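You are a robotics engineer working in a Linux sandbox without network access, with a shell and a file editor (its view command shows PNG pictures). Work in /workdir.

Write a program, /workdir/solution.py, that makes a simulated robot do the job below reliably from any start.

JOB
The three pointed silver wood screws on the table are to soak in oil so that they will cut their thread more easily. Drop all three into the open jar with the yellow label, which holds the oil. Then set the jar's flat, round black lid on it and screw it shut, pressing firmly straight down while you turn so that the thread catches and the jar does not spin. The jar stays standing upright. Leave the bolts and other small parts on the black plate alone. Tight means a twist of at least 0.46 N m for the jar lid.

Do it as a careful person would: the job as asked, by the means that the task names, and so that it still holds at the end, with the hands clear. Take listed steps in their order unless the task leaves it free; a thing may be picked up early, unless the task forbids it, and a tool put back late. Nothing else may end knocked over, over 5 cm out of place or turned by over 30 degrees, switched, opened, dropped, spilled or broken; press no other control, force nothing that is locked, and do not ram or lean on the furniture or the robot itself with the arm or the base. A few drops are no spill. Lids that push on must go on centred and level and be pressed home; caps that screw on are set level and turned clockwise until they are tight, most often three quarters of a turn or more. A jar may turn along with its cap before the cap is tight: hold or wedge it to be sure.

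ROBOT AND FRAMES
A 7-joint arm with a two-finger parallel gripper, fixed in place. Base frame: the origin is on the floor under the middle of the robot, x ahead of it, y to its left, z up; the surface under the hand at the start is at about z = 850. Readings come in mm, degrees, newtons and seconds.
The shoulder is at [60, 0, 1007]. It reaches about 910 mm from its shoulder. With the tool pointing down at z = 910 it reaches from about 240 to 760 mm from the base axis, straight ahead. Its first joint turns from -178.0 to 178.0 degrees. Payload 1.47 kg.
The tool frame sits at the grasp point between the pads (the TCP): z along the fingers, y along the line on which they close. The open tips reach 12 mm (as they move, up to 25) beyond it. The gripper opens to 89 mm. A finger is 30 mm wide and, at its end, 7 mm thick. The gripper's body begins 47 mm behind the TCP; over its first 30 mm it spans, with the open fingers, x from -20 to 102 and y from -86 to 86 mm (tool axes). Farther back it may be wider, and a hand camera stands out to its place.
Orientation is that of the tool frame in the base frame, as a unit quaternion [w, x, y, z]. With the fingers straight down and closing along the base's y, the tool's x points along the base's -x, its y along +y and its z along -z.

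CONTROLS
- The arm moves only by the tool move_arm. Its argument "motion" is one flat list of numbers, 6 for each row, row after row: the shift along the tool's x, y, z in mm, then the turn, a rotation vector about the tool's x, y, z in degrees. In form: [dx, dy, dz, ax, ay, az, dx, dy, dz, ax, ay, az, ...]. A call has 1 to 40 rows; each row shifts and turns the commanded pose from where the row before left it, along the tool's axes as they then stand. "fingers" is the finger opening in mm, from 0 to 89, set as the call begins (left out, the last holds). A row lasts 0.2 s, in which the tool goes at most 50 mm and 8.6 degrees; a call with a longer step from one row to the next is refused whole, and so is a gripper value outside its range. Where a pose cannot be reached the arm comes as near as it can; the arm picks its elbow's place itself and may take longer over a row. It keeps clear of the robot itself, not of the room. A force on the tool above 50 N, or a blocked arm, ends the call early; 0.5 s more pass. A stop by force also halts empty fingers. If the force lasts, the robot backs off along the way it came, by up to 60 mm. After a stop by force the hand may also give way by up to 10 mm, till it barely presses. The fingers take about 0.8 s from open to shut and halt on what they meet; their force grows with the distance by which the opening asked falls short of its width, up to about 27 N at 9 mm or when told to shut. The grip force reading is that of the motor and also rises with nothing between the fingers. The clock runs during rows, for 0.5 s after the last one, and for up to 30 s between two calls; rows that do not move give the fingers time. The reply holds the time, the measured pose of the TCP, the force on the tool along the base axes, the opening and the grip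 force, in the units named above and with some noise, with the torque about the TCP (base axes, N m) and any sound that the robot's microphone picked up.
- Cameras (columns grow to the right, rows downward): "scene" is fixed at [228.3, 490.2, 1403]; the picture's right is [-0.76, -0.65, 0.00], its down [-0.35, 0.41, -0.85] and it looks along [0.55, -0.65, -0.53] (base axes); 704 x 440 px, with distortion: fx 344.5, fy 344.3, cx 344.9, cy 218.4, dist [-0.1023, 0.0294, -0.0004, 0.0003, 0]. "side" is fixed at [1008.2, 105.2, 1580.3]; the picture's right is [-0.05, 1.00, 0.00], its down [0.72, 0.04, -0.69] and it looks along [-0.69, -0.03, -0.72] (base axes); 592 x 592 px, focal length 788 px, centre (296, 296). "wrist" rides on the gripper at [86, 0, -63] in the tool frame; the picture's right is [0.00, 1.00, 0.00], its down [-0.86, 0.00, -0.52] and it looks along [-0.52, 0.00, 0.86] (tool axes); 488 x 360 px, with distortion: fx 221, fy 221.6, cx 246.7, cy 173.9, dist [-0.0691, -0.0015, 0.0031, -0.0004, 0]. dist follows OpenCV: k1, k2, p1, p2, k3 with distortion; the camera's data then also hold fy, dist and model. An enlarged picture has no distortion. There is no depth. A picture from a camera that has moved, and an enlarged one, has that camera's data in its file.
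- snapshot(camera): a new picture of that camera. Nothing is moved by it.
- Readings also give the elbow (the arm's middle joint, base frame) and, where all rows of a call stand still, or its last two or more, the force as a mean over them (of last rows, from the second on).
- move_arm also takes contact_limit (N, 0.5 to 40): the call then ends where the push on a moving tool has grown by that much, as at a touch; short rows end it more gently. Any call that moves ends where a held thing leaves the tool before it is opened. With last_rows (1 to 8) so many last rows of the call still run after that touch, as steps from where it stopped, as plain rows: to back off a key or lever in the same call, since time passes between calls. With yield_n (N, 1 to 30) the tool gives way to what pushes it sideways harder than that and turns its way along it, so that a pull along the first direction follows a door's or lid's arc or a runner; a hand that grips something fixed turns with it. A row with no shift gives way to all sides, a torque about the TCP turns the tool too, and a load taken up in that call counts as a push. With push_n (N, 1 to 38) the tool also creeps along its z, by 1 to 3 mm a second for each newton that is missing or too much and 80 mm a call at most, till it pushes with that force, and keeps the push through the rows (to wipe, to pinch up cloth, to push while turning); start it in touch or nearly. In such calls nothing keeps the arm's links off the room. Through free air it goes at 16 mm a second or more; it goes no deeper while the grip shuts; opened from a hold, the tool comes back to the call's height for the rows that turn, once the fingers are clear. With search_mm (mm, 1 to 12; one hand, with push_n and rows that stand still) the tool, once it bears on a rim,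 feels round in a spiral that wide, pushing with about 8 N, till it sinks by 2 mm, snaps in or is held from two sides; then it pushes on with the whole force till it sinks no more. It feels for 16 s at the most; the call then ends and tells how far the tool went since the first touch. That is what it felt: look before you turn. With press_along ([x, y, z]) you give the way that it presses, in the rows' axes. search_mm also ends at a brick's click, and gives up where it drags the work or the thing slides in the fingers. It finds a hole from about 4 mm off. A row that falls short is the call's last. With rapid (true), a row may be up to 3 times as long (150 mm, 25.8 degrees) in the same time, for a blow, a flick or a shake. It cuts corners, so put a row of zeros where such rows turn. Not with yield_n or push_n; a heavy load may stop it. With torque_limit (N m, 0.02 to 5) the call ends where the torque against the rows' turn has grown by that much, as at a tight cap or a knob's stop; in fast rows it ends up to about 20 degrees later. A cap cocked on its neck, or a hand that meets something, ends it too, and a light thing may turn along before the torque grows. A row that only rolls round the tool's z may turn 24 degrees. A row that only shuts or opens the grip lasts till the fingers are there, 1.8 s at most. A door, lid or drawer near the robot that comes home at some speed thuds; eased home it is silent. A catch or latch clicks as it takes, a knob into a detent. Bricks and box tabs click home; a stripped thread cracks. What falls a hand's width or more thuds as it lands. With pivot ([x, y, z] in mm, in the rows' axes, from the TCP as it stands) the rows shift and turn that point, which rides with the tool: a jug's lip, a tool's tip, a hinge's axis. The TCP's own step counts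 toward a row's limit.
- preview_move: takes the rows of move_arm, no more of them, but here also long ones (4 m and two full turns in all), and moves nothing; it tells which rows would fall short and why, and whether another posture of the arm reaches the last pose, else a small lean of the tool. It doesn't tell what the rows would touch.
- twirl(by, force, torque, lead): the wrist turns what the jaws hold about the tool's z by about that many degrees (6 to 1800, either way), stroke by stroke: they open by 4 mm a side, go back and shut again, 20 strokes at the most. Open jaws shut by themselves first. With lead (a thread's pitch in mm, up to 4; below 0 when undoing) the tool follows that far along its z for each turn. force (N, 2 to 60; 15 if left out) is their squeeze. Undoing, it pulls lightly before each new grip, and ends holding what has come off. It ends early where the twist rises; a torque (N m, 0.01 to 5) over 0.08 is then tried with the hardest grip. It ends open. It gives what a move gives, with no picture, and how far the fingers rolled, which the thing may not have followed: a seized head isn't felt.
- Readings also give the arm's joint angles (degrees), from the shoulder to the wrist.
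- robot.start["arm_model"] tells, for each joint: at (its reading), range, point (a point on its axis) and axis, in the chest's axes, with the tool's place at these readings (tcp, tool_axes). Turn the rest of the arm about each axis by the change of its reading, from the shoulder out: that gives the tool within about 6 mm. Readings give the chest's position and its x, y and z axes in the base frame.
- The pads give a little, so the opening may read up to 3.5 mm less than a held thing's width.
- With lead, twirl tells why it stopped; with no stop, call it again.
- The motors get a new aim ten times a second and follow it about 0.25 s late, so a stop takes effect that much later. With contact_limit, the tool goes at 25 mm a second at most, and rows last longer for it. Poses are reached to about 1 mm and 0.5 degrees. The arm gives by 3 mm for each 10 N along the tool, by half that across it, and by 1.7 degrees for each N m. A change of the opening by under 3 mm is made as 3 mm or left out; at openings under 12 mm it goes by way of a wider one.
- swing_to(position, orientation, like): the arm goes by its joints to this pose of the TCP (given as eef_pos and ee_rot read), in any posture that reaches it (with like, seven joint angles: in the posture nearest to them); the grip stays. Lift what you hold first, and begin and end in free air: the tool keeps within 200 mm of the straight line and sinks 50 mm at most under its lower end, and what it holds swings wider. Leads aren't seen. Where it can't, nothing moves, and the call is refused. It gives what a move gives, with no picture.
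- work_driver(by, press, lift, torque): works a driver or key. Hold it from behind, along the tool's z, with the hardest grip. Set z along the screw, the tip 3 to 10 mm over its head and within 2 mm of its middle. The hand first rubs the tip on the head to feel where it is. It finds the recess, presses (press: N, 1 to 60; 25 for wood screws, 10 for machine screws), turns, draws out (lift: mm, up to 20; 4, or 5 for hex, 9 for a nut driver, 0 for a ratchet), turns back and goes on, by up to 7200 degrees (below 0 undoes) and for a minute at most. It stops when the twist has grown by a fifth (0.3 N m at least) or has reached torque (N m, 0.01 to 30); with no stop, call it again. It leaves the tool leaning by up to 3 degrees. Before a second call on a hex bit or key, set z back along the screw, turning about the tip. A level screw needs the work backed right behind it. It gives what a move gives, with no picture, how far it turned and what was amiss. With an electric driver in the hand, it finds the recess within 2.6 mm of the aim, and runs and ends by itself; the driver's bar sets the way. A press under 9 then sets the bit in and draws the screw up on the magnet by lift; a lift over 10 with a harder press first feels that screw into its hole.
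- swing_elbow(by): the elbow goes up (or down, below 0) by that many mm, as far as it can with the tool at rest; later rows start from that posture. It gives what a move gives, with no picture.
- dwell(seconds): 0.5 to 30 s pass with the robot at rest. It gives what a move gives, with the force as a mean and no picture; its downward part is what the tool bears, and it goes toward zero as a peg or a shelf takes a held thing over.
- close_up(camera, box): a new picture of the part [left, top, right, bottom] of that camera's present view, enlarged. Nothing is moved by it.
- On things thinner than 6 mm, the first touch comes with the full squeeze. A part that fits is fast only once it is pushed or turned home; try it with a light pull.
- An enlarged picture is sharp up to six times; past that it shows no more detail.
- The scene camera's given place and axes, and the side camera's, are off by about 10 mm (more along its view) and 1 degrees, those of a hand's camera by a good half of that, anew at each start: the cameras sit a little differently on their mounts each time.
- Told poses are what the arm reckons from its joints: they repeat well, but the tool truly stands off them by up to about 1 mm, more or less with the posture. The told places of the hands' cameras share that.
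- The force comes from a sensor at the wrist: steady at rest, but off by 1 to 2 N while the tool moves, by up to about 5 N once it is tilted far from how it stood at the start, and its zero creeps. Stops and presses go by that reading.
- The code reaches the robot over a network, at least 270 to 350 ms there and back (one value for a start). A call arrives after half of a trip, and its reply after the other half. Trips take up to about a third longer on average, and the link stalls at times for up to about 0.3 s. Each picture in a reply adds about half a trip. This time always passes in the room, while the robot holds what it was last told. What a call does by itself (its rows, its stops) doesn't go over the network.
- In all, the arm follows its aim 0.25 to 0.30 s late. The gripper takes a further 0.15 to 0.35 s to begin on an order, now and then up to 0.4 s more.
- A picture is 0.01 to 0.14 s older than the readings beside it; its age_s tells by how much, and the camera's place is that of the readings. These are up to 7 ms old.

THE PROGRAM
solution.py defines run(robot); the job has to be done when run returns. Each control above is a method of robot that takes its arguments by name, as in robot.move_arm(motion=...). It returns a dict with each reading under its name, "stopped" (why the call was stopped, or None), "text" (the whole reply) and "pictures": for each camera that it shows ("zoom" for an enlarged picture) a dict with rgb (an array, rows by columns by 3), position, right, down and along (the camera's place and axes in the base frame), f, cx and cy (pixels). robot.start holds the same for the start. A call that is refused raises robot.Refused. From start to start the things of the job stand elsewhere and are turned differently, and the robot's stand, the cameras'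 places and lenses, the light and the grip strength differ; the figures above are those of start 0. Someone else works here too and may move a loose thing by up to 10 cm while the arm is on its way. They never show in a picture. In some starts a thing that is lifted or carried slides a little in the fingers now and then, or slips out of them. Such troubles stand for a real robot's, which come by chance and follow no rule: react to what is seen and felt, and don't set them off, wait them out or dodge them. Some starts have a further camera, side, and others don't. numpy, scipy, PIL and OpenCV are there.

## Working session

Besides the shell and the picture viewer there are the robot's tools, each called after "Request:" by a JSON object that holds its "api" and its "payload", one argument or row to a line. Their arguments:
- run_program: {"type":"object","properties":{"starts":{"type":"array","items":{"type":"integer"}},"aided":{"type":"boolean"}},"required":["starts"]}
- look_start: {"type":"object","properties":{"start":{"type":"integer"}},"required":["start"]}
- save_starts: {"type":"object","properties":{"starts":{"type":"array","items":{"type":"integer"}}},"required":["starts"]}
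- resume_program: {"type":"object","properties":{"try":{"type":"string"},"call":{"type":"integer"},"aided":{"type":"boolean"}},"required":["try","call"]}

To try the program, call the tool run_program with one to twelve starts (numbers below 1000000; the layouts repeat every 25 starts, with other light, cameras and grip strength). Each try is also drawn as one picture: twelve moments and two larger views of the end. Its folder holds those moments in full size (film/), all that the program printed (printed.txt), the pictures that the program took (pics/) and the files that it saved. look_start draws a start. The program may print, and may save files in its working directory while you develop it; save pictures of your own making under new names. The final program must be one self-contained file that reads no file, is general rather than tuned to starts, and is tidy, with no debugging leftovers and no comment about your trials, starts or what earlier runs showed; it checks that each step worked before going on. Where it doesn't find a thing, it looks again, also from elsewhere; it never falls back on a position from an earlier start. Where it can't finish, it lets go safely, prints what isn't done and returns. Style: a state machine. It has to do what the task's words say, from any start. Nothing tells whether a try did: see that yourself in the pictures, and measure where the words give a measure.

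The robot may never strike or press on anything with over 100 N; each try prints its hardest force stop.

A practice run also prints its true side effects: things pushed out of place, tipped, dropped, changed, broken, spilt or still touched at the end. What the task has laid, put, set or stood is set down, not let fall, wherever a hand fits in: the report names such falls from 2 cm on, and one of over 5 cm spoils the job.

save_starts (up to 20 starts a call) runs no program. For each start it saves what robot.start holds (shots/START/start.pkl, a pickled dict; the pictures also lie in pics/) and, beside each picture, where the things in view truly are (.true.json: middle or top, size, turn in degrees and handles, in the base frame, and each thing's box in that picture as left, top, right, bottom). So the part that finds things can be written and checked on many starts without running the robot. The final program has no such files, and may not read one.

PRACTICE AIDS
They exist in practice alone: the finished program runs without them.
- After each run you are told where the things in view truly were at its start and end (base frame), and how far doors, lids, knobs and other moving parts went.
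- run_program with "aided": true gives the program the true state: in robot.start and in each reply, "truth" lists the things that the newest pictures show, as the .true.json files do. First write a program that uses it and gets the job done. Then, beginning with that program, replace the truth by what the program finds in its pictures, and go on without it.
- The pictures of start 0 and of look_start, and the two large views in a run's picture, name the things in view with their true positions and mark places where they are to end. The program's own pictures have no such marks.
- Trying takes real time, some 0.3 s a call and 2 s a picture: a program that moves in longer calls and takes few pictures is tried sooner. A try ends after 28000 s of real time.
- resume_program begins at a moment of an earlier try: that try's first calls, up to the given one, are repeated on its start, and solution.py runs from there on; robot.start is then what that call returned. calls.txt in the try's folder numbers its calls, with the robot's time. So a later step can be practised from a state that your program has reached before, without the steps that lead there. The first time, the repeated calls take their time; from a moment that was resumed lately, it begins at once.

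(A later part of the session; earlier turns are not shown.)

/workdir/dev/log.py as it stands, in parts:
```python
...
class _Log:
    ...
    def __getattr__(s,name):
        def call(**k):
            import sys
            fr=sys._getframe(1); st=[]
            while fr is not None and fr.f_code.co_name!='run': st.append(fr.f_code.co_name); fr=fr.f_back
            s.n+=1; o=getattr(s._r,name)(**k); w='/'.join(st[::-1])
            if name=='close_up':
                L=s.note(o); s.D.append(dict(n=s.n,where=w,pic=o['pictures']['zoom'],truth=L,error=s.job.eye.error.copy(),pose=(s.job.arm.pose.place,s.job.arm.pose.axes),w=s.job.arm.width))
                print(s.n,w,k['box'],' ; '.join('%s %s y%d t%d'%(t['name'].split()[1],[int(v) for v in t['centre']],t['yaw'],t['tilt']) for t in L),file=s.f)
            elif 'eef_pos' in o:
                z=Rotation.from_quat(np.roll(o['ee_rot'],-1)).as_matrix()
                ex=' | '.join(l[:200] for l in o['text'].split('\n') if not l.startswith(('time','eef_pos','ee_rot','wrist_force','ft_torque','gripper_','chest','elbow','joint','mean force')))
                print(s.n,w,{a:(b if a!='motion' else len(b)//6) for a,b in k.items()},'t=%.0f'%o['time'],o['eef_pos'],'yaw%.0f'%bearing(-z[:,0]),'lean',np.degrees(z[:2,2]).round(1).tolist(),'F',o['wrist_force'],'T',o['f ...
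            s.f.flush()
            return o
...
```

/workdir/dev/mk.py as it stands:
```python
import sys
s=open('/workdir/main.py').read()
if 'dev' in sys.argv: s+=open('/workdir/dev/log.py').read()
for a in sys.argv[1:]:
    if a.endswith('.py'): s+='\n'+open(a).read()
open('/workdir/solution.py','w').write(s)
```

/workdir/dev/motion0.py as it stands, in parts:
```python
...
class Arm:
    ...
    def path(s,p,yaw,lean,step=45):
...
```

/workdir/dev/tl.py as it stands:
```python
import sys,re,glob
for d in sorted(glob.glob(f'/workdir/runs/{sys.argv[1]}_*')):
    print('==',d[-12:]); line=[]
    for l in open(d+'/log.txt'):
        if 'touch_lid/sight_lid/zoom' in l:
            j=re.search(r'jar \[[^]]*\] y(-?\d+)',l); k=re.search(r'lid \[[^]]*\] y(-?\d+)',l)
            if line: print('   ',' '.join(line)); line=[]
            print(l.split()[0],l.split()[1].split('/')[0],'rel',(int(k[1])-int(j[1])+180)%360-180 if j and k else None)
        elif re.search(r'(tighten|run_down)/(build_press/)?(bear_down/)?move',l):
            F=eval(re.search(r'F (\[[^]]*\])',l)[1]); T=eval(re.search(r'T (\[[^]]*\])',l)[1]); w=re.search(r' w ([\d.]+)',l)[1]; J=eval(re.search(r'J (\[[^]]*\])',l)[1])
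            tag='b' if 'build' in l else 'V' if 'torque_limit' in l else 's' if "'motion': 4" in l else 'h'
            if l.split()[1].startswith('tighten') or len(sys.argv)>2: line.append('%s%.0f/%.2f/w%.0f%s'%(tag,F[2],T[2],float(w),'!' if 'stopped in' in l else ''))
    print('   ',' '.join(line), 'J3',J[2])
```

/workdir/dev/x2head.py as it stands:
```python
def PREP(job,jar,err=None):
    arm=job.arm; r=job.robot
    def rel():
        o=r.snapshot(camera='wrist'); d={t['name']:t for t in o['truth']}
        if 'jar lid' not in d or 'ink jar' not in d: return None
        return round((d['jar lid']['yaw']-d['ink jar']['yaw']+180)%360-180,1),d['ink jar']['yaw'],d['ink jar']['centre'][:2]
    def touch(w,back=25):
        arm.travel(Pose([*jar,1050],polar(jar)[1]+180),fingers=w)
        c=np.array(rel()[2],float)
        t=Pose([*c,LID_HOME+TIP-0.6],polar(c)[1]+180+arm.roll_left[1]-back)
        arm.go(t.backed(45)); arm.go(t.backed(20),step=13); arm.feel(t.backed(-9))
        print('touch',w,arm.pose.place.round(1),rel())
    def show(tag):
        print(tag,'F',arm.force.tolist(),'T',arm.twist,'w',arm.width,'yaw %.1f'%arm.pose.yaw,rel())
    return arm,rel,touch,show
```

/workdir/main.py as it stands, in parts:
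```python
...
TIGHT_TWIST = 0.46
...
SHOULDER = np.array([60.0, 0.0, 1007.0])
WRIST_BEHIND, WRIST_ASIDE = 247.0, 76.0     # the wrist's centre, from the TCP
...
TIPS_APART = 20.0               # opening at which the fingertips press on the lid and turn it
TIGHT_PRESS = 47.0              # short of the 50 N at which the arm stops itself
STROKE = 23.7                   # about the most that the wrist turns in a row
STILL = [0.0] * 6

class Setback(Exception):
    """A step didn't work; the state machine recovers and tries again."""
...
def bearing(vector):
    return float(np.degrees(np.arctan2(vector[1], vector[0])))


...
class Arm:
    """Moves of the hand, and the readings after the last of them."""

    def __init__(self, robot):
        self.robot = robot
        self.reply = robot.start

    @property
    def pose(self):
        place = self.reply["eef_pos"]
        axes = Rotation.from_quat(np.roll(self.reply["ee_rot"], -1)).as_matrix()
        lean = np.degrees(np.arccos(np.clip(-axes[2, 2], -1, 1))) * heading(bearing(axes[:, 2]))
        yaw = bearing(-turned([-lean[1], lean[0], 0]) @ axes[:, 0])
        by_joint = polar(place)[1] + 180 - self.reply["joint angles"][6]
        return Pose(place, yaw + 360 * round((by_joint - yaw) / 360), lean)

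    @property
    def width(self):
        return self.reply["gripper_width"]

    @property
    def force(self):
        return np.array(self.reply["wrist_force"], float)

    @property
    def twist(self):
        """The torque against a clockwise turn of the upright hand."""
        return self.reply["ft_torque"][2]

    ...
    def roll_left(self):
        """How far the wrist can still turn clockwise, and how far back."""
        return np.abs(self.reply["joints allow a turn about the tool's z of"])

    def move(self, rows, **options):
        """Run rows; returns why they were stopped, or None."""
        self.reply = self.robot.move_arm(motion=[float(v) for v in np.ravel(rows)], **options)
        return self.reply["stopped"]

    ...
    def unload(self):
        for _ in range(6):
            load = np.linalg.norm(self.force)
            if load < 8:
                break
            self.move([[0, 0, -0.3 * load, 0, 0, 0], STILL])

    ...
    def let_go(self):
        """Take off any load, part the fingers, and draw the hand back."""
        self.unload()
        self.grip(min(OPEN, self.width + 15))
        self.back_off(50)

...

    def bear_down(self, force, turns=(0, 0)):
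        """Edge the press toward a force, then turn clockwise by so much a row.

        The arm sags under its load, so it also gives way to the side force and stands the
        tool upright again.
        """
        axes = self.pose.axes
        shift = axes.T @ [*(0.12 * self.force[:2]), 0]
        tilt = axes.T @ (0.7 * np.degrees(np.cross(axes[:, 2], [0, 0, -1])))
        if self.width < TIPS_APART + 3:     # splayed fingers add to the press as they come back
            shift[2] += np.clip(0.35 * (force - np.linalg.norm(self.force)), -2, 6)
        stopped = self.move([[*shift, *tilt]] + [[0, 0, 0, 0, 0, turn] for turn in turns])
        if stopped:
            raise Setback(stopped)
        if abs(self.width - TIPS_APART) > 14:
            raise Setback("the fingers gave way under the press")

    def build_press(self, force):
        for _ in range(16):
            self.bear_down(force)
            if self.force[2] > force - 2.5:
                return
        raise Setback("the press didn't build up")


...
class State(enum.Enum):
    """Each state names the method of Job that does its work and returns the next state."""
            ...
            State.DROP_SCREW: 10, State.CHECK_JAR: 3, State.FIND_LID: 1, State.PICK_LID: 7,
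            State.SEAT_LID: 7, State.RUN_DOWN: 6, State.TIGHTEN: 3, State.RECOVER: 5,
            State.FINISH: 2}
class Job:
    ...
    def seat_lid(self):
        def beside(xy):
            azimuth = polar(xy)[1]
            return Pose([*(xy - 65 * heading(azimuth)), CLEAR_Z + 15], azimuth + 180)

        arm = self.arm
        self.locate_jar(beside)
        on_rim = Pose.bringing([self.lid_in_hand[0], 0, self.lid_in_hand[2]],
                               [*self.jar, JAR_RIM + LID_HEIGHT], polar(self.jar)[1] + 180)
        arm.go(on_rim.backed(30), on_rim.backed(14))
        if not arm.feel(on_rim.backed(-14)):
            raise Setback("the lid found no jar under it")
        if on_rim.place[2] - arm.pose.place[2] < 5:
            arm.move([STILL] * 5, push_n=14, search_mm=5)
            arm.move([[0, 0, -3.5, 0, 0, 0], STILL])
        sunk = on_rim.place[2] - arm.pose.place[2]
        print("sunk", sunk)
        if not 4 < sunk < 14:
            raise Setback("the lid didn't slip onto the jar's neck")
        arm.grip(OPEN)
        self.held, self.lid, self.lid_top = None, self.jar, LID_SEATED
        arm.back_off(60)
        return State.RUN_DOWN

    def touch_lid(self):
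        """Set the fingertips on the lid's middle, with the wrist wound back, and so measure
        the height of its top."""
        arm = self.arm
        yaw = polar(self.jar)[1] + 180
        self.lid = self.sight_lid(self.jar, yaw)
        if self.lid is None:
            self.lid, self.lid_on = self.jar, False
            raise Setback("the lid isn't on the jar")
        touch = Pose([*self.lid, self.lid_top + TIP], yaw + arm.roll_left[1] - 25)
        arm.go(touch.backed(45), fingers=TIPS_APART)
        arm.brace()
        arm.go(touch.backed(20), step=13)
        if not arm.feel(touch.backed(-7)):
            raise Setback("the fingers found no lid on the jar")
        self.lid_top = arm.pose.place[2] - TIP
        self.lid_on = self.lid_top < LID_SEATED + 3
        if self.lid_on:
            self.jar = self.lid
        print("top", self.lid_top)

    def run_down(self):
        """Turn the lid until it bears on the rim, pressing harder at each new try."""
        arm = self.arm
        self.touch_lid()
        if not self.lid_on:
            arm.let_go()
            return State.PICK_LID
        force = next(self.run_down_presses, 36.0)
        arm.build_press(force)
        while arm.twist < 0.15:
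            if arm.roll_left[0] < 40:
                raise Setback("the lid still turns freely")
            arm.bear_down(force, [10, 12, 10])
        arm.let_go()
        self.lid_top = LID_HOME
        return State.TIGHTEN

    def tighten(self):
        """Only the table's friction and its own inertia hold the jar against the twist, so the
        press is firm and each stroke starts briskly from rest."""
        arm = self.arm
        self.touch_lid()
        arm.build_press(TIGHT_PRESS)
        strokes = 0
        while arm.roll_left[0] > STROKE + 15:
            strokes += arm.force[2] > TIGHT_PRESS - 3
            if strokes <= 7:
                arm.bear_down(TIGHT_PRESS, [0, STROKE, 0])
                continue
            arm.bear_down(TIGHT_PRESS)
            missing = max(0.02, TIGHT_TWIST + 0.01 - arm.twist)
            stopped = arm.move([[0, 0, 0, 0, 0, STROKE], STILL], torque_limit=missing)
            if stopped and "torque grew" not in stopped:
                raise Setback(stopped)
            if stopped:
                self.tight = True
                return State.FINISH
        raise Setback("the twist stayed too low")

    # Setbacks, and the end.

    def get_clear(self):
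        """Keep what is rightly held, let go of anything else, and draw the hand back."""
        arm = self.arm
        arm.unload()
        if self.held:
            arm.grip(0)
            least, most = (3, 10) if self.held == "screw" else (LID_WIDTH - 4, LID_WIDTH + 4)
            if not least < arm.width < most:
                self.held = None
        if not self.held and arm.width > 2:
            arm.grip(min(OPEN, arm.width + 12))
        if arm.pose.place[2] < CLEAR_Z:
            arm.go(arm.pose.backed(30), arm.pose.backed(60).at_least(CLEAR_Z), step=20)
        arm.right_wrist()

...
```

```bash
cd /workdir
cat > dev/x2.py <<'E'
def SETUP(job):
    arm,rel,touch,show=PREP(job,np.array([620.,179.]))
    def R(t): return [[0,0,0,0,0,a] for a in t]
    def start(F):
        arm.let_go(); touch(20); arm.build_press(F)
    def series(tag,F,rows,n,**k):
        out=[]
        if arm.force[2]<10 or arm.roll_left[0]<n*sum(rows)+10: start(F)
        for _ in range(n):
            arm.bear_down(F,[])
            s=arm.move(R(rows),**k); r=rel(); out.append((r[0],arm.twist,float(arm.force[2])))
            if s: print(s); break
        o=np.array(out)
        print(tag,F,'rel %.2f'%o[n//3:,0].mean(),'F %.1f'%o[:,2].mean(),o[:,0].astype(int).tolist(),o[:,1].tolist(),'w',arm.width)
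    series('slow',30,[1.1]*4,12)
    series('slow',36,[1.1]*4,12)
    series('stroke',36,[23.7],12)
    series('rev',36,[-5,23.7],12)
    series('rapid',36,[25.7,0],12,rapid=True)
    series('rapid rev',36,[-10,25.7,0],12,rapid=True)
    series('slow',46,[1.1]*4,12)
    series('stroke',46,[23.7],12)
    arm.let_go()
E
python3 dev/mk.py dev dev/x2head.py dev/x2.py
```

```text
(no output)
```

Request:
{"api": "resume_program", "payload": {
  "try": "047_start3",
  "call": 148,
  "aided": true
}}

```text
start 3: the program ran to its end; ended at 817 s after 403 calls; force stops 0; side effects: none; picture: runs/048_start3/film.png
truly, at the start (base frame, mm): wood screw middle [344.0, 98.0, 854.0], turned -152.0 degrees; ink jar middle [620.0, 179.0, 895.0], turned 118.0 degrees; wood screw middle [715.0, 152.0, 854.0], turned -89.0 degrees; wood screw middle [486.0, 90.0, 854.0], turned -162.0 degrees; jar lid middle [403.0, 163.0, 857.0], turned -45.0 degrees
truly, at the end (base frame, mm): wood screw middle [589.0, 168.0, 857.0], turned -119.0 degrees; ink jar middle [599.0, 162.0, 895.0], turned 109.0 degrees; wood screw middle [601.0, 157.0, 857.0], turned -102.0 degrees; wood screw middle [620.0, 174.0, 857.0], turned 118.0 degrees; jar lid middle [599.0, 162.0, 936.0], turned 44.0 degrees; cloth tape roll middle [792.0, 205.0, 874.0], turned -45.0 degrees; cardboard spacer middle [762.0, 72.0, 852.0], turned -37.0 degrees; short tape strip middle [513.0, 330.0, 855.0], its own corners [[468.0, 363.0, 851.0], [541.0, 283.0, 866.0], [559.0, 298.0, 863.0], [485.0, 379.0, 852.0]], 100% lying open; short tape strip middle [543.0, 360.0, 852.0], its own corners [[491.0, 382.0, 852.0], [580.0, 319.0, 860.0], [594.0, 338.0, 857.0], [505.0, 402.0, 852.0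]], 100% lying open; cardboard spacer middle [723.0, -15.0, 852.0], turned -51.0 degrees; long tape strip middle [426.0, 335.0, 857.0], its own corners [[308.0, 412.0, 860.0], [511.0, 227.0, 883.0], [544.0, 260.0, 874.0], [341.0, 447.0, 864.0]], 100% lying open; cardboard spacer middle [804.0, 34.0, 852.0], turned -20.0 degrees; release paper middle [460.0, 368.0, 859.0], its own corners [[289.0, 411.0, 863.0], [513.0, 208.0, 893.0], [631.0, 326.0, 862.0], [407.0, 530.0, 887.0]], 100% lying open; cardboard spacer middle [766.0, -51.0, 852.0], turned -33.0 degrees; ink spatula middle [626.0, 456.0, 857.0], turned 127.0 degrees; short tape strip middle [415.0, 422.0, 854.0], its own corners [[365.0, 446.0, 861.0], [451.0, 379.0, 852.0], [466.0, 398.0, 851.0], [380.0, 464.0, 865.0]], 100% lying open
touch 20 [621.7 174.2 969. ] (-59.0, 108.0, [622.0, 174.0])
slow 30 rel -61.00 F 29.8 [-61, -61, -61, -61, -61, -61, -61, -61, -61, -61, -61, -61] [0.23, 0.23, 0.24, 0.24, 0.25, 0.23, 0.24, 0.24, 0.24, 0.24, 0.29, 0.25] w 20.4
slow 36 rel -62.75 F 35.7 [-62, -62, -62, -62, -62, -63, -62, -63, -63, -63, -63, -63] [0.27, 0.29, 0.24, 0.29, 0.27, 0.35, 0.28, 0.28, 0.31, 0.28, 0.28, 0.29] w 17.3
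touch 20 [618.6 172.  969. ] (-62.0, 7.0, [619.0, 172.0])
stroke 36 rel -63.00 F 36.3 [-62, -63, -63, -63, -63, -63, -63, -63, -63, -63, -63, -63] [0.33, 0.22, 0.22, 0.21, 0.28, 0.27, 0.19, 0.33, 0.26, 0.22, 0.25, 0.34] w 17.5
touch 20 [614.7 171.4 969.1] (-63.0, 83.0, [615.0, 171.0])
rev 36 rel -64.38 F 36.2 [-63, -64, -63, -64, -64, -64, -64, -64, -65, -64, -65, -65] [0.19, 0.34, 0.27, 0.35, 0.35, 0.32, 0.21, 0.34, 0.26, 0.21, 0.18, 0.26] w 17.5
touch 20 [610. 169. 969.] (-64.0, -140.0, [610.0, 169.0])
rapid 36 rel -64.62 F 35.9 [-65, -64, -65, -65, -64, -65, -65, -64, -65, -65, -64, -65] [-0.01, 0.23, 0.21, 0.22, 0.19, 0.21, 0.21, 0.22, 0.27, 0.22, 0.24, 0.19] w 17.3
touch 20 [606.6 167.6 969.1] (-64.0, -88.0, [607.0, 167.0])
rapid rev 36 rel -65.12 F 36.0 [-64, -65, -65, -65, -65, -65, -65, -65, -65, -65, -65, -66] [0.22, 0.17, 0.21, 0.15, 0.26, 0.17, 0.21, 0.17, 0.19, 0.18, 0.25, 0.19] w 17.5
slow 46 rel -65.50 F 45.3 [-65, -66, -66, -66, -65, -66, -65, -66, -66, -65, -66, -65] [0.34, 0.36, 0.42, 0.35, 0.37, 0.36, 0.43, 0.36, 0.43, 0.37, 0.35, 0.41] w 18.5
touch 20 [604.  164.5 969.2] (-66.0, 33.0, [604.0, 165.0])
stroke 46 rel -65.38 F 45.6 [-66, -65, -65, -66, -66, -65, -66, -65, -65, -66, -65, -65] [0.36, 0.25, 0.28, 0.26, 0.25, 0.32, 0.41, 0.26, 0.43, 0.42, 0.29, 0.24] w 18.0
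```

```bash
cd /workdir
python3 - <<'E'
s=open('/workdir/dev/x2.py').read()
i=s.index("    series('slow',30")
s=s[:i]+'''    series('slow',45,[1.1]*4,12)
    series('rev12',45,[-12,23.7],12)
    series('rev24',45,[-8,-23.7,23.7,12],12)
    series('rapid rev26',45,[-8,-25.7,25.7,12,0],12,rapid=True)
    series('rapid rev26 x3',45,[-8,-25.7,25.7,12,0,0]*3,9,rapid=True)
    arm.let_go()
'''
s=s.replace("'w',arm.width)","'w',arm.width,r and r[2],o[:,2].min(),o[:,2].max())")
open('/workdir/dev/x2.py','w').write(s)
E
python3 dev/mk.py dev dev/x2head.py dev/x2.py
```

```text
(no output)
```

Request:
{"api": "resume_program", "payload": {
  "try": "047_start3",
  "call": 148,
  "aided": true
}}

```text
start 3: the program ran to its end; ended at 568 s after 216 calls; force stops 0; side effects: none; picture: runs/049_start3/film.png
truly, at the start (base frame, mm): wood screw middle [344.0, 98.0, 854.0], turned -152.0 degrees; ink jar middle [620.0, 179.0, 895.0], turned 118.0 degrees; wood screw middle [715.0, 152.0, 854.0], turned -89.0 degrees; wood screw middle [486.0, 90.0, 854.0], turned -162.0 degrees; jar lid middle [403.0, 163.0, 857.0], turned -45.0 degrees
truly, at the end (base frame, mm): wood screw middle [606.0, 164.0, 857.0], turned -16.0 degrees; ink jar middle [610.0, 174.0, 895.0], turned -143.0 degrees; wood screw middle [616.0, 178.0, 857.0], turned 2.0 degrees; wood screw middle [595.0, 192.0, 857.0], turned -138.0 degrees; jar lid middle [610.0, 174.0, 936.0], turned 149.0 degrees; cloth tape roll middle [792.0, 205.0, 874.0], turned -45.0 degrees; short tape strip middle [513.0, 330.0, 855.0], its own corners [[468.0, 363.0, 851.0], [541.0, 283.0, 866.0], [559.0, 298.0, 863.0], [485.0, 379.0, 852.0]], 100% lying open; cardboard spacer middle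 [762.0, 72.0, 852.0], turned -37.0 degrees; short tape strip middle [543.0, 360.0, 852.0], its own corners [[491.0, 382.0, 852.0], [580.0, 319.0, 860.0], [594.0, 338.0, 857.0], [505.0, 402.0, 852.0]], 100% lying open; cardboard spacer middle [723.0, -15.0, 852.0], turned -51.0 degrees; cardboard spacer middle [804.0, 34.0, 852.0], turned -20.0 degrees; release paper middle [460.0, 368.0, 859.0], its own corners [[289.0, 411.0, 863.0], [513.0, 208.0, 893.0], [631.0, 326.0, 862.0], [407.0, 530.0, 887.0]], 100% lying open; long tape strip middle [426.0, 335.0, 857.0], its own corners [[308.0, 412.0, 860.0], [511.0, 227.0, 883.0], [544.0, 260.0, 874.0], [341.0, 447.0, 864.0]], 100% lying open; ink spatula middle [626.0, 456.0, 857.0], turned 127.0 degrees; cardboard spacer middle [766.0, -51.0, 852.0], turned -33.0 degrees; short tape strip middle [415.0, 422.0, 854.0], its own corners [[365.0, 446.0, 861.0], [451.0, 379.0, 852.0], [466.0, 398.0, 851.0], [380.0, 464.0, 865.0]], 100% lying open
touch 20 [621.7 174.2 969. ] (-59.0, 108.0, [622.0, 174.0])
slow 45 rel -65.00 F 44.7 [-63, -65, -64, -64, -65, -65, -65, -65, -65, -65, -65, -65] [0.3, 0.42, 0.35, 0.44, 0.36, 0.38, 0.37, 0.39, 0.37, 0.35, 0.38, 0.38] w 18.0 [624.0, 174.0] 41.8 46.2
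rev12 45 rel -67.00 F 45.4 [-65, -66, -66, -66, -66, -67, -67, -67, -67, -67, -67, -68] [0.23, 0.21, 0.4, 0.21, 0.22, 0.34, 0.28, 0.2, 0.26, 0.44, 0.26, 0.24] w 17.5 [621.0, 171.0] 44.0 47.1
rev24 45 rel -67.25 F 45.1 [-67, -68, -68, -67, -68, -68, -67, -67, -67, -67, -67, -67] [0.27, 0.27, 0.25, 0.31, 0.24, 0.32, 0.26, 0.26, 0.24, 0.27, 0.27, 0.26] w 17.5 [620.0, 170.0] 44.2 46.5
rapid rev26 45 rel -67.88 F 45.0 [-68, -67, -68, -68, -67, -68, -68, -68, -68, -68, -68, -68] [0.23, 0.24, 0.25, 0.25, 0.27, 0.24, 0.25, 0.28, 0.28, 0.23, 0.24, 0.32] w 17.5 [619.0, 170.0] 44.4 45.7
touch 20 [615.2 171.  968.9] (-68.0, -172.0, [615.0, 171.0])
rapid rev26 x3 45 rel -68.00 F 42.8 [-68, -68, -68, -68, -68, -68, -68, -68, -68] [-0.26, -0.09, -0.1, 0.03, -0.37, 0.03, 0.03, -0.09, 0.07] w 18.0 [618.0, 173.0] 38.8 45.1
```

```bash
cd /workdir
python3 - <<'E'
s=open('/workdir/dev/x2.py').read()
i=s.index("    series('slow',45")
s=s[:i]+'''    start(46)
    arm.bear_down(46,[5,5,5]); show('fwd')
    arm.bear_down(46,[-5,-10,-5]); show('back')
    arm.bear_down(46,[5,10,10,5]); show('fwd')
    series('rapid net-1',46,[-10,-25.7,25.7,9,0],15,rapid=True)
    arm.bear_down(46,[-5,-10,-5]); show('back')
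    arm.bear_down(46,[5,10,5]); show('fwd')
    for lim in (0.6,0.55,0.5,0.47,0.43):
        for _ in range(3):
            arm.bear_down(46,[0,0]); t=arm.twist
            s=arm.move(R([-10,-25.7,25.7,12,0]),rapid=True,torque_limit=lim-t); print(lim,t,s and s[:50],rel())
            if s: break
        if s: break
    arm.let_go()
    for lim in (0.1,0.05,0.03):
        print('air',lim,arm.move(R([-10,-25.7,25.7,12,0]),rapid=True,torque_limit=lim))
'''
open('/workdir/dev/x2.py','w').write(s)
E
python3 dev/mk.py dev dev/x2head.py dev/x2.py
```

```text
(no output)
```

Request:
{"api": "resume_program", "payload": {
  "try": "047_start3",
  "call": 148,
  "aided": true
}}

```text
start 3: the program ran to its end; ended at 435 s after 99 calls; force stops 0; side effects: none; picture: runs/050_start3/film.png
truly, at the start (base frame, mm): wood screw middle [344.0, 98.0, 854.0], turned -152.0 degrees; ink jar middle [620.0, 179.0, 895.0], turned 118.0 degrees; wood screw middle [715.0, 152.0, 854.0], turned -89.0 degrees; wood screw middle [486.0, 90.0, 854.0], turned -162.0 degrees; jar lid middle [403.0, 163.0, 857.0], turned -45.0 degrees
truly, at the end (base frame, mm): ink jar middle [624.0, 172.0, 895.0], turned 125.0 degrees; jar lid middle [624.0, 172.0, 936.0], turned 57.0 degrees; cloth tape roll middle [792.0, 205.0, 874.0], turned -45.0 degrees; cardboard spacer middle [762.0, 72.0, 852.0], turned -37.0 degrees; short tape strip middle [513.0, 330.0, 855.0], its own corners [[468.0, 363.0, 851.0], [541.0, 283.0, 866.0], [559.0, 298.0, 863.0], [485.0, 379.0, 852.0]], 100% lying open; short tape strip middle [543.0, 360.0, 852.0], its own corners [[491.0, 382.0, 852.0], [580.0, 319.0, 860.0], [594.0, 338.0, 857.0], [505.0, 402.0, 852.0]], 100% lying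 open; cardboard spacer middle [723.0, -15.0, 852.0], turned -51.0 degrees; cardboard spacer middle [804.0, 34.0, 852.0], turned -20.0 degrees; release paper middle [460.0, 368.0, 859.0], its own corners [[289.0, 411.0, 863.0], [513.0, 208.0, 893.0], [631.0, 326.0, 862.0], [407.0, 530.0, 887.0]], 100% lying open; long tape strip middle [426.0, 335.0, 857.0], its own corners [[308.0, 412.0, 860.0], [511.0, 227.0, 883.0], [544.0, 260.0, 874.0], [341.0, 447.0, 864.0]], 100% lying open; ink spatula middle [626.0, 456.0, 857.0], turned 127.0 degrees; cardboard spacer middle [766.0, -51.0, 852.0], turned -33.0 degrees; short tape strip middle [415.0, 422.0, 854.0], its own corners [[365.0, 446.0, 861.0], [451.0, 379.0, 852.0], [466.0, 398.0, 851.0], [380.0, 464.0, 865.0]], 100% lying open; short tape strip middle [445.0, 452.0, 856.0], its own corners [[399.0, 482.0, 868.0], [473.0, 404.0, 851.0], [491.0, 420.0, 851.0], [417.0, 498.0, 871.0]], 100% lying open; battery charger middle [959.0, 255.0, 879.0], turned -59.0 degrees
touch 20 [622.1 173.4 969. ] (-59.0, 108.0, [622.0, 174.0])
fwd F [-1.2, -0.5, 44.0] T 0.31 w 18.5 yaw 328.0 (-64.0, 99.0, [624.0, 174.0])
back F [0.7, 0.6, 44.3] T -0.34 w 18.5 yaw 346.6 (-64.0, 117.0, [623.0, 174.0])
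fwd F [0.3, -0.6, 46.5] T 0.43 w 18.5 yaw 318.1 (-64.0, 89.0, [625.0, 174.0])
rapid net-1 46 rel -66.90 F 45.6 [-65, -65, -65, -66, -66, -66, -66, -67, -67, -67, -67, -67, -67, -67, -68] [0.29, 0.34, 0.32, 0.27, 0.26, 0.21, 0.31, 0.28, 0.26, 0.26, 0.25, 0.27, 0.27, 0.28, 0.27] w 18.5 [625.0, 174.0] 44.6 47.1
back F [0.4, -1.1, 44.9] T -0.35 w 18.5 yaw 351.3 (-68.0, 126.0, [624.0, 173.0])
fwd F [0.3, -0.5, 46.0] T 0.33 w 18.5 yaw 333.1 (-68.0, 108.0, [625.0, 174.0])
0.6 0.16 None (-68.0, 106.0, [625.0, 174.0])
0.6 0.17 None (-68.0, 104.0, [625.0, 173.0])
0.6 0.17 None (-68.0, 102.0, [625.0, 173.0])
0.55 0.13 None (-68.0, 100.0, [624.0, 173.0])
0.55 0.16 None (-68.0, 98.0, [625.0, 173.0])
0.55 0.13 None (-68.0, 96.0, [625.0, 173.0])
0.5 0.15 stopped in row 3: the torque grew by the amount as (-68.0, 125.0, [624.0, 172.0])
air 0.1 None
air 0.05 None
air 0.03 None
```

```bash
cd /workdir
python3 - <<'E'
s=open('main.py').read()
def rep(a,b,n=1):
    global s
    assert s.count(a)==n,(a,s.count(a)); s=s.replace(a,b)
def block(a,b,new):
    global s
    i=s.index(a); j=s.index(b,i); s=s[:i]+new+s[j:]
rep("TIGHT_PRESS = 47.0 ","TIGHT_PRESS = 46.0 ")
rep("STROKE = 23.7                   # about the most that the wrist turns in a row\n",
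    "FLICK = (-10, -25.7, 25.7, 10, 0)           # a back-swing, then a sharp clockwise turn\n")
rep('''    def bear_down(self, force, turns=(0, 0)):
        """Edge the press toward a force, then turn clockwise by so much a row.
''','''    def bear_down(self, force, turns=(0, 0), **options):
        """Edge the press toward a force, then turn clockwise by so much a row; tells whether a
        torque limit among the options was reached.
''')
rep('''        stopped = self.move([[*shift, *tilt]] + [[0, 0, 0, 0, 0, turn] for turn in turns])
        if stopped:
            raise Setback(stopped)
        if abs(self.width - TIPS_APART) > 14:
            raise Setback("the fingers gave way under the press")
''','''        rows = [[*shift, *tilt]] + [[0, 0, 0, 0, 0, turn] for turn in turns]
        stopped = self.move(rows, **options)
        if stopped and "torque grew" not in stopped:
            raise Setback(stopped)
        if abs(self.width - TIPS_APART) > 18:
            raise Setback("the fingers gave way under the press")
        return bool(stopped)
''')
rep('''    def touch_lid(self):
        """Set the fingertips on the lid's middle, with the wrist wound back, and so measure
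        the height of its top."""''','''    def touch_lid(self, wound_back):
        """Set the fingertips on the lid's middle, with the wrist wound back by up to an angle,
        and so measure the height of the lid's top."""''')
rep("yaw + arm.roll_left[1] - 25)","yaw + min(wound_back, arm.roll_left[1] - 25))")
rep('''        self.touch_lid()
        if not self.lid_on:''','''        self.touch_lid(180)
        if not self.lid_on:''')
rep("arm.bear_down(force, [10, 12, 10])","arm.bear_down(force, [9, 9, 9])")
block("    def tighten(self):","    # Setbacks, and the end.",'''    def tighten(self):
        """The table's friction under a firm press holds the jar for most of the twist. The rest
        comes in flicks, against which the jar's own inertia holds it too."""
        arm, force = self.arm, TIGHT_PRESS
        self.touch_lid(60)
        arm.build_press(force)
        arm.bear_down(force, [5, 5, 5])
        if arm.twist < 0.2:
            raise Setback("the lid doesn't bear on the rim")
        for _ in range(18):
            arm.bear_down(force, FLICK, rapid=True)
        for _ in range(12):
            arm.bear_down(force)
            missing = max(0.02, TIGHT_TWIST + 0.025 - arm.twist)
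            if arm.bear_down(force, FLICK, rapid=True, torque_limit=missing):
                self.tight = True
                return State.FINISH
        raise Setback("the twist stayed too low")

''')
open('main.py','w').write(s)
t=open('dev/tl.py').read()
t=t.replace('''"'motion': 4" in l''','''"rapid" in l''').replace("'%s%.0f/%.2f/w%.0f%s'%(tag,F[2],T[2],float(w),","'%s%.0f%s%s'%(tag,F[2],'/%.2f'%T[2] if tag=='h' else '','/w%.0f'%float(w) if abs(float(w)-19)>3 else '',")
open('dev/tl.py','w').write(t)
E
grep -n "held thing" runs/047_start12/log.txt | cut -c1-260; grep -nE "seat_lid|run_down" runs/047_start12/log.txt | sed -n 1,45p | cut -c1-215 | sed -E 's/screw \[[^]]*\] y-?[0-9]+ t[0-9]+ ;?//g'; python3 dev/mk.py dev
```

```text
109:109 pick_screw/back_off/go/move {'motion': 6} t=205 [95.5, 441.6, 944.6] yaw-88 lean [0.0, 0.0] F [0.6, -0.4, 0.3] T [0.05, 0.07, -0.01] w 0.0 J [15, -9, 67, 124, 10, 59, -15] stopped in row 5: the held thing left the tool; the commanded pose is now the me
183:183 run_down/bear_down/move {'motion': 4} t=356 [409.8, 549.7, 969.3] yaw158 lean [0.0, 0.2] F [0.3, -0.4, 1.8] T [0.09, 0.01, -0.01] w 19.6 J [-90, -55, 111, 59, 50, 91, 58] stopped in row 1: the held thing left the tool; the commanded pose is now the mea
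262:262 run_down/let_go/unload/move {'motion': 2} t=498 [412.5, 542.6, 969.2] yaw-20 lean [-0.4, -0.8] F [0.0, -0.5, 0.7] T [0.08, -0.02, 0.0] w 20.4 J [-92, -52, 119, 59, 43, 89, -121] stopped in row 2: the held thing left the tool; the commanded pose is now 
158:158 seat_lid/locate_jar/sight_jar/travel/go/move {'motion': 12} t=298 [377.9, 492.8, 1024.7] yaw-123 lean [-0.3, -0.0] F [0.2, -0.3, 0.3] T [0.05, 0.02, -0.01] w 67.7 J [-83, -32, 123, 77, 27, 84, -15] 
159:159 seat_lid/locate_jar/sight_jar/zoom [60, 0, 442, 282]  jar [413, 549, 895] y82 t0 ;   lid [378, 494, 1009] y-69 
160:160 seat_lid/go/move {'motion': 3} t=300 [413.9, 548.1, 976.8] yaw-123 lean [0.4, 0.1] F [0.4, -0.4, 0.3] T [0.05, 0.06, 0.0] w 67.7 J [-96, -48, 129, 58, 35, 86, -15] 
161:161 seat_lid/feel/move {'motion': 8, 'contact_limit': 3.0} t=302 [414.4, 548.0, 962.9] yaw-123 lean [0.1, 0.1] F [0.2, -0.2, 0.8] T [0.04, 0.08, 0.0] w 67.7 J [-95, -48, 129, 60, 35, 84, -15] stopped in row 6: t
162:162 seat_lid/move {'motion': 5, 'push_n': 14, 'search_mm': 5} t=320 [409.8, 549.6, 954.1] yaw-124 lean [0.5, 0.9] F [-0.1, -0.5, 0.6] T [0.06, 0.05, 0.0] w 67.7 J [-92, -48, 126, 64, 37, 82, -16] the tool went s
163:163 seat_lid/move {'motion': 2} t=321 [410.2, 549.8, 957.9] yaw-124 lean [0.5, 0.9] F [0.5, -0.3, 0.0] T [0.05, 0.07, 0.0] w 67.7 J [-93, -48, 126, 64, 37, 82, -15] 
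164:164 seat_lid/grip/move {'motion': 7, 'fingers': 89.0} t=323 [410.1, 550.0, 957.4] yaw-124 lean [0.6, 0.8] F [0.3, -0.4, 0.2] T [0.06, 0.04, 0.0] w 88.8 J [-93, -48, 126, 64, 37, 82, -15] 
165:165 seat_lid/back_off/go/move {'motion': 4} t=325 [409.7, 549.3, 1017.0] yaw-124 lean [0.7, 0.9] F [0.4, -0.8, 0.3] T [0.12, 0.07, 0.0] w 88.8 J [-97, -48, 126, 52, 37, 92, -13] 
166:166 run_down/touch_lid/sight_lid/travel/go/move {'motion': 3, 'fingers': 89.0} t=326 [407.6, 537.9, 1052.1] yaw-123 lean [0.1, -0.1] F [0.4, -0.2, 0.4] T [0.03, 0.07, 0.0] w 88.8 J [-101, -48, 126, 44, 37, 99, -
167:167 run_down/touch_lid/sight_lid/zoom [149, 68, 350, 217]  jar [409, 550, 895] y82 t0 ;   lid [409, 550, 939] y-70 t
168:168 run_down/touch_lid/go/move {'motion': 21, 'fingers': 20.0} t=332 [410.8, 549.9, 1016.2] yaw22 lean [-0.1, 0.1] F [0.6, -0.4, 0.2] T [0.04, 0.09, 0.0] w 19.6 J [-107, -44, 147, 49, 22, 91, -153] 
169:169 run_down/touch_lid/go/move {'motion': 2} t=334 [410.4, 547.8, 991.1] yaw22 lean [-0.1, -0.0] F [0.5, -0.4, 0.2] T [0.05, 0.07, -0.01] w 19.6 J [-104, -42, 146, 57, 22, 85, -154] 
170:170 run_down/touch_lid/feel/move {'motion': 7, 'contact_limit': 3.0} t=336 [411.2, 549.7, 971.9] yaw22 lean [-0.1, -0.0] F [0.2, -0.3, 0.8] T [0.04, 0.06, 0.0] w 19.6 J [-103, -43, 146, 59, 22, 82, -155] stopped
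171:171 run_down/build_press/bear_down/move {'motion': 3} t=337 [411.4, 549.4, 971.7] yaw22 lean [-0.1, 0.3] F [-0.8, 0.0, 7.9] T [0.02, 0.06, -0.01] w 19.6 J [-103, -42, 145, 60, 22, 82, -155] 
172:172 run_down/build_press/bear_down/move {'motion': 3} t=339 [411.5, 549.7, 971.5] yaw22 lean [0.4, 0.3] F [-0.1, -0.8, 13.8] T [0.02, 0.12, 0.0] w 20.0 J [-103, -42, 145, 61, 22, 81, -155] 
173:173 run_down/build_press/bear_down/move {'motion': 3} t=340 [411.6, 549.9, 971.4] yaw22 lean [0.4, 0.3] F [-0.9, -1.9, 18.4] T [-0.01, 0.18, -0.01] w 20.0 J [-103, -42, 145, 60, 22, 81, -155] 
174:174 run_down/build_press/bear_down/move {'motion': 3} t=342 [411.8, 550.2, 971.2] yaw22 lean [0.1, -0.1] F [-1.7, -2.5, 20.7] T [-0.04, 0.12, -0.01] w 20.4 J [-103, -43, 145, 59, 22, 82, -155] 
175:175 run_down/build_press/bear_down/move {'motion': 3} t=343 [411.9, 550.0, 971.1] yaw22 lean [0.1, 0.0] F [-2.0, -2.0, 21.8] T [-0.01, 0.11, 0.0] w 20.4 J [-103, -43, 145, 59, 23, 82, -155] 
176:176 run_down/bear_down/move {'motion': 4} t=345 [411.3, 549.3, 971.0] yaw-10 lean [-0.1, -0.1] F [-2.1, -2.9, 22.2] T [-0.05, 0.08, 0.06] w 20.7 J [-100, -45, 139, 59, 27, 84, -125] 
177:177 run_down/bear_down/move {'motion': 4} t=346 [410.9, 548.6, 970.8] yaw-42 lean [0.1, 0.3] F [-2.3, -2.9, 23.1] T [-0.08, 0.18, 0.07] w 20.4 J [-98, -45, 135, 60, 30, 83, -94] 
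178:178 run_down/bear_down/move {'motion': 4} t=348 [410.2, 548.3, 970.2] yaw-74 lean [-0.0, 0.3] F [-1.9, -0.4, 23.1] T [0.0, 0.15, 0.06] w 20.7 J [-96, -47, 129, 60, 34, 85, -64] 
179:179 run_down/bear_down/move {'motion': 4} t=350 [409.4, 548.8, 969.8] yaw-106 lean [-0.1, -0.1] F [-3.6, -1.3, 23.2] T [0.06, 0.24, 0.07] w 20.7 J [-94, -50, 124, 59, 39, 87, -33] 
180:180 run_down/bear_down/move {'motion': 4} t=351 [408.9, 549.3, 969.4] yaw-138 lean [-0.0, 0.1] F [-3.3, 0.3, 23.3] T [0.13, 0.22, 0.07] w 20.7 J [-93, -51, 121, 59, 41, 88, -3] 
181:181 run_down/bear_down/move {'motion': 4} t=353 [408.9, 550.2, 969.2] yaw-169 lean [0.3, 0.1] F [-2.3, 1.0, 23.4] T [0.21, 0.19, 0.07] w 20.7 J [-91, -53, 116, 59, 46, 89, 27] 
182:182 run_down/bear_down/move {'motion': 4} t=355 [409.2, 550.6, 968.8] yaw158 lean [0.0, -0.0] F [-1.5, 3.1, 22.9] T [0.22, 0.04, 0.06] w 20.7 J [-90, -55, 112, 58, 50, 91, 58] 
183:183 run_down/bear_down/move {'motion': 4} t=356 [409.8, 549.7, 969.3] yaw158 lean [0.0, 0.2] F [0.3, -0.4, 1.8] T [0.09, 0.01, -0.01] w 19.6 J [-90, -55, 111, 59, 50, 91, 58] stopped in row 1: the held thing lef
186:186 run_down/touch_lid/sight_lid/travel/go/move {'motion': 14, 'fingers': 89.0} t=365 [405.7, 540.0, 1052.3] yaw-123 lean [-0.2, 0.0] F [0.1, -0.3, 0.1] T [0.04, 0.02, 0.0] w 88.8 J [-99, -50, 118, 43, 44, 102, 
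187:187 run_down/touch_lid/sight_lid/zoom [149, 72, 350, 220]  jar [410, 550, 895] y81 t0 ;   lid [410, 550, 937] y66 t0
188:188 run_down/touch_lid/go/move {'motion': 21, 'fingers': 20.0} t=370 [411.0, 549.5, 1016.4] yaw22 lean [0.1, -0.3] F [0.3, -0.5, 0.2] T [0.08, 0.04, 0.0] w 20.0 J [-103, -47, 136, 48, 30, 93, -156] 
189:189 run_down/touch_lid/go/move {'motion': 2} t=372 [411.5, 549.2, 992.7] yaw22 lean [-0.0, 0.2] F [0.2, -0.9, 0.3] T [0.14, 0.03, 0.0] w 20.0 J [-101, -45, 138, 56, 28, 87, -157] 
190:190 run_down/touch_lid/feel/move {'motion': 7, 'contact_limit': 3.0} t=374 [411.6, 549.5, 969.5] yaw23 lean [0.1, 0.1] F [0.0, -0.6, 1.1] T [0.04, 0.03, -0.01] w 20.0 J [-99, -45, 137, 60, 28, 83, -158] stopped 
191:191 run_down/build_press/bear_down/move {'motion': 3} t=375 [411.6, 549.5, 969.2] yaw23 lean [0.2, 0.4] F [-1.2, -2.2, 8.0] T [-0.01, 0.1, -0.01] w 20.4 J [-99, -45, 137, 60, 28, 83, -158] 
192:192 run_down/build_press/bear_down/move {'motion': 3} t=377 [411.8, 549.8, 969.0] yaw23 lean [0.1, 0.2] F [-2.8, -3.9, 15.7] T [-0.07, 0.12, -0.02] w 20.4 J [-99, -45, 137, 60, 29, 83, -158] 
193:193 run_down/build_press/bear_down/move {'motion': 3} t=378 [411.7, 549.7, 969.0] yaw23 lean [0.2, 0.4] F [-2.4, -3.2, 20.2] T [-0.07, 0.13, -0.02] w 20.7 J [-99, -45, 137, 60, 29, 83, -158] 
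194:194 run_down/build_press/bear_down/move {'motion': 3} t=380 [411.6, 550.0, 969.0] yaw23 lean [0.3, 0.2] F [-2.9, -2.9, 24.0] T [-0.07, 0.12, -0.03] w 20.7 J [-99, -45, 137, 60, 28, 83, -158] 
195:195 run_down/build_press/bear_down/move {'motion': 3} t=382 [411.7, 549.9, 968.5] yaw23 lean [0.3, 0.2] F [-0.9, -3.2, 25.7] T [-0.1, 0.11, -0.09] w 18.5 J [-99, -45, 137, 60, 28, 83, -158] 
196:196 run_down/build_press/bear_down/move {'motion': 3} t=384 [412.1, 549.7, 968.6] yaw23 lean [0.1, 0.2] F [-1.8, -2.4, 28.0] T [-0.01, 0.14, -0.07] w 17.0 J [-99, -45, 137, 60, 29, 83, -158] 
197:197 run_down/bear_down/move {'motion': 4} t=386 [412.3, 549.5, 968.2] yaw-9 lean [0.1, -0.0] F [-1.0, -2.0, 28.6] T [-0.01, 0.08, 0.06] w 17.0 J [-97, -47, 131, 59, 33, 85, -128] 
198:198 run_down/bear_down/move {'motion': 4} t=387 [412.2, 550.0, 968.1] yaw-40 lean [0.3, 0.0] F [-1.0, -2.0, 29.2] T [0.03, 0.13, 0.29] w 17.0 J [-95, -49, 126, 59, 38, 86, -98] 
199:199 run_down/let_go/unload/move {'motion': 2} t=388 [412.0, 549.7, 968.3] yaw-41 lean [0.1, -0.0] F [0.9, 0.4, 18.8] T [0.2, -0.01, 0.14] w 16.3 J [-95, -49, 126, 59, 38, 86, -98] 
200:200 run_down/let_go/unload/move {'motion': 2} t=390 [411.5, 549.4, 968.7] yaw-41 lean [-0.1, -0.5] F [1.4, 1.1, 11.3] T [0.21, -0.02, 0.07] w 15.9 J [-95, -50, 126, 58, 38, 87, -98] 
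201:201 run_down/let_go/unload/move {'motion': 2} t=391 [411.2, 548.9, 968.8] yaw-41 lean [-0.3, -0.6] F [0.6, 0.1, 7.4] T [0.19, -0.01, 0.01] w 15.9 J [-95, -50, 126, 57, 38, 88, -97] 
202:202 run_down/let_go/grip/move {'motion': 7, 'fingers': 30.9} t=394 [411.3, 549.0, 969.1] yaw-41 lean [-0.3, -0.6] F [0.1, -0.3, 0.3] T [0.05, 0.01, 0.0] w 30.7 J [-95, -50, 126, 58, 38, 88, -97] 
203:203 run_down/let_go/back_off/go/move {'motion': 3} t=395 [410.8, 548.7, 1012.2] yaw-41 lean [-0.8, -1.2] F [0.2, -0.4, 0.3] T [0.06, 0.04, -0.01] w 30.7 J [-101, -51, 127, 45, 38, 97, -95] 
204:204 run_down/let_go/back_off/go/move {'motion': 1} t=396 [412.1, 549.3, 1019.6] yaw-42 lean [-0.4, -0.6] F [0.4, -0.5, -0.4] T [0.06, 0.04, 0.0] w 30.7 J [-101, -51, 126, 44, 38, 97, -94] 
```

```bash
cd /workdir && python3 - <<'E'
s=open('main.py').read()
def rep(a,b,n=1):
    global s
    assert s.count(a)==n,(a,s.count(a)); s=s.replace(a,b)
rep('''        for _ in range(6):
            if abs(self.reply["joint angles"][2]) < 70:
                self.reply = self.robot.swing_elbow(by=-18)
''','''        for _ in range(8):
            if self.swivel < 55:
                self.reply = self.robot.swing_elbow(by=-18)
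''')
rep('''    def move(self, rows, **options):''','''    @property
    def swivel(self):
        """The elbow's angle from its topmost place, about the line from shoulder to wrist."""
        pose = self.pose
        line = pose.place - WRIST_BEHIND * pose.axes[:, 2] - SHOULDER
        aside = np.cross([0, 0, 1], line)
        elbow = self.reply["elbow"] - SHOULDER
        up = np.cross(line, aside) / np.linalg.norm(line)
        return abs(bearing([elbow @ up, elbow @ aside]))

    def move(self, rows, **options):''')
rep('''            arm.move([[0, 0, -3.5, 0, 0, 0], STILL])
''','''            arm.unload()
''')
rep("State.RUN_DOWN: 6, State.TIGHTEN: 3,","State.RUN_DOWN: 7, State.TIGHTEN: 5,")
open('main.py','w').write(s)
E
python3 - <<'E'
import sys; sys.path.insert(0,'/workdir')
from main import *
class R: pass
for pos,el,J in (([722.9,42.2,988.4],[302.0,9.0,1180.0],6),([720.9,40,988.2],[328.9,-64.9,1117.1],93),([719.5,42.6,989.1],[355.0,-10.9,1042.9],163),([595,195.5,988.8],[265.0,-73.0,1210.1],79)):
    r=R(); r.start={'eef_pos':pos,'ee_rot':[0,0,1,0],'joint angles':[0]*7,'elbow':el}
    print(J,Arm(r).swivel)
E
sed -i "s/'J',\[int(v) for v in o\['joint angles'\]\],ex/'J',[int(v) for v in o['joint angles']],'E',o.get('elbow'),ex/" dev/log.py; python3 dev/mk.py dev
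```

```text
6 4.306982400401665
93 77.53665746483344
163 154.3576067814762
79 47.785794060915755
```

```bash
cd /workdir && sed -i 's/if self.swivel < 55:/if self.swivel < 65:/' main.py && python3 dev/mk.py dev && cp main.py dev/main_v5.py
```

```text
(no output)
```

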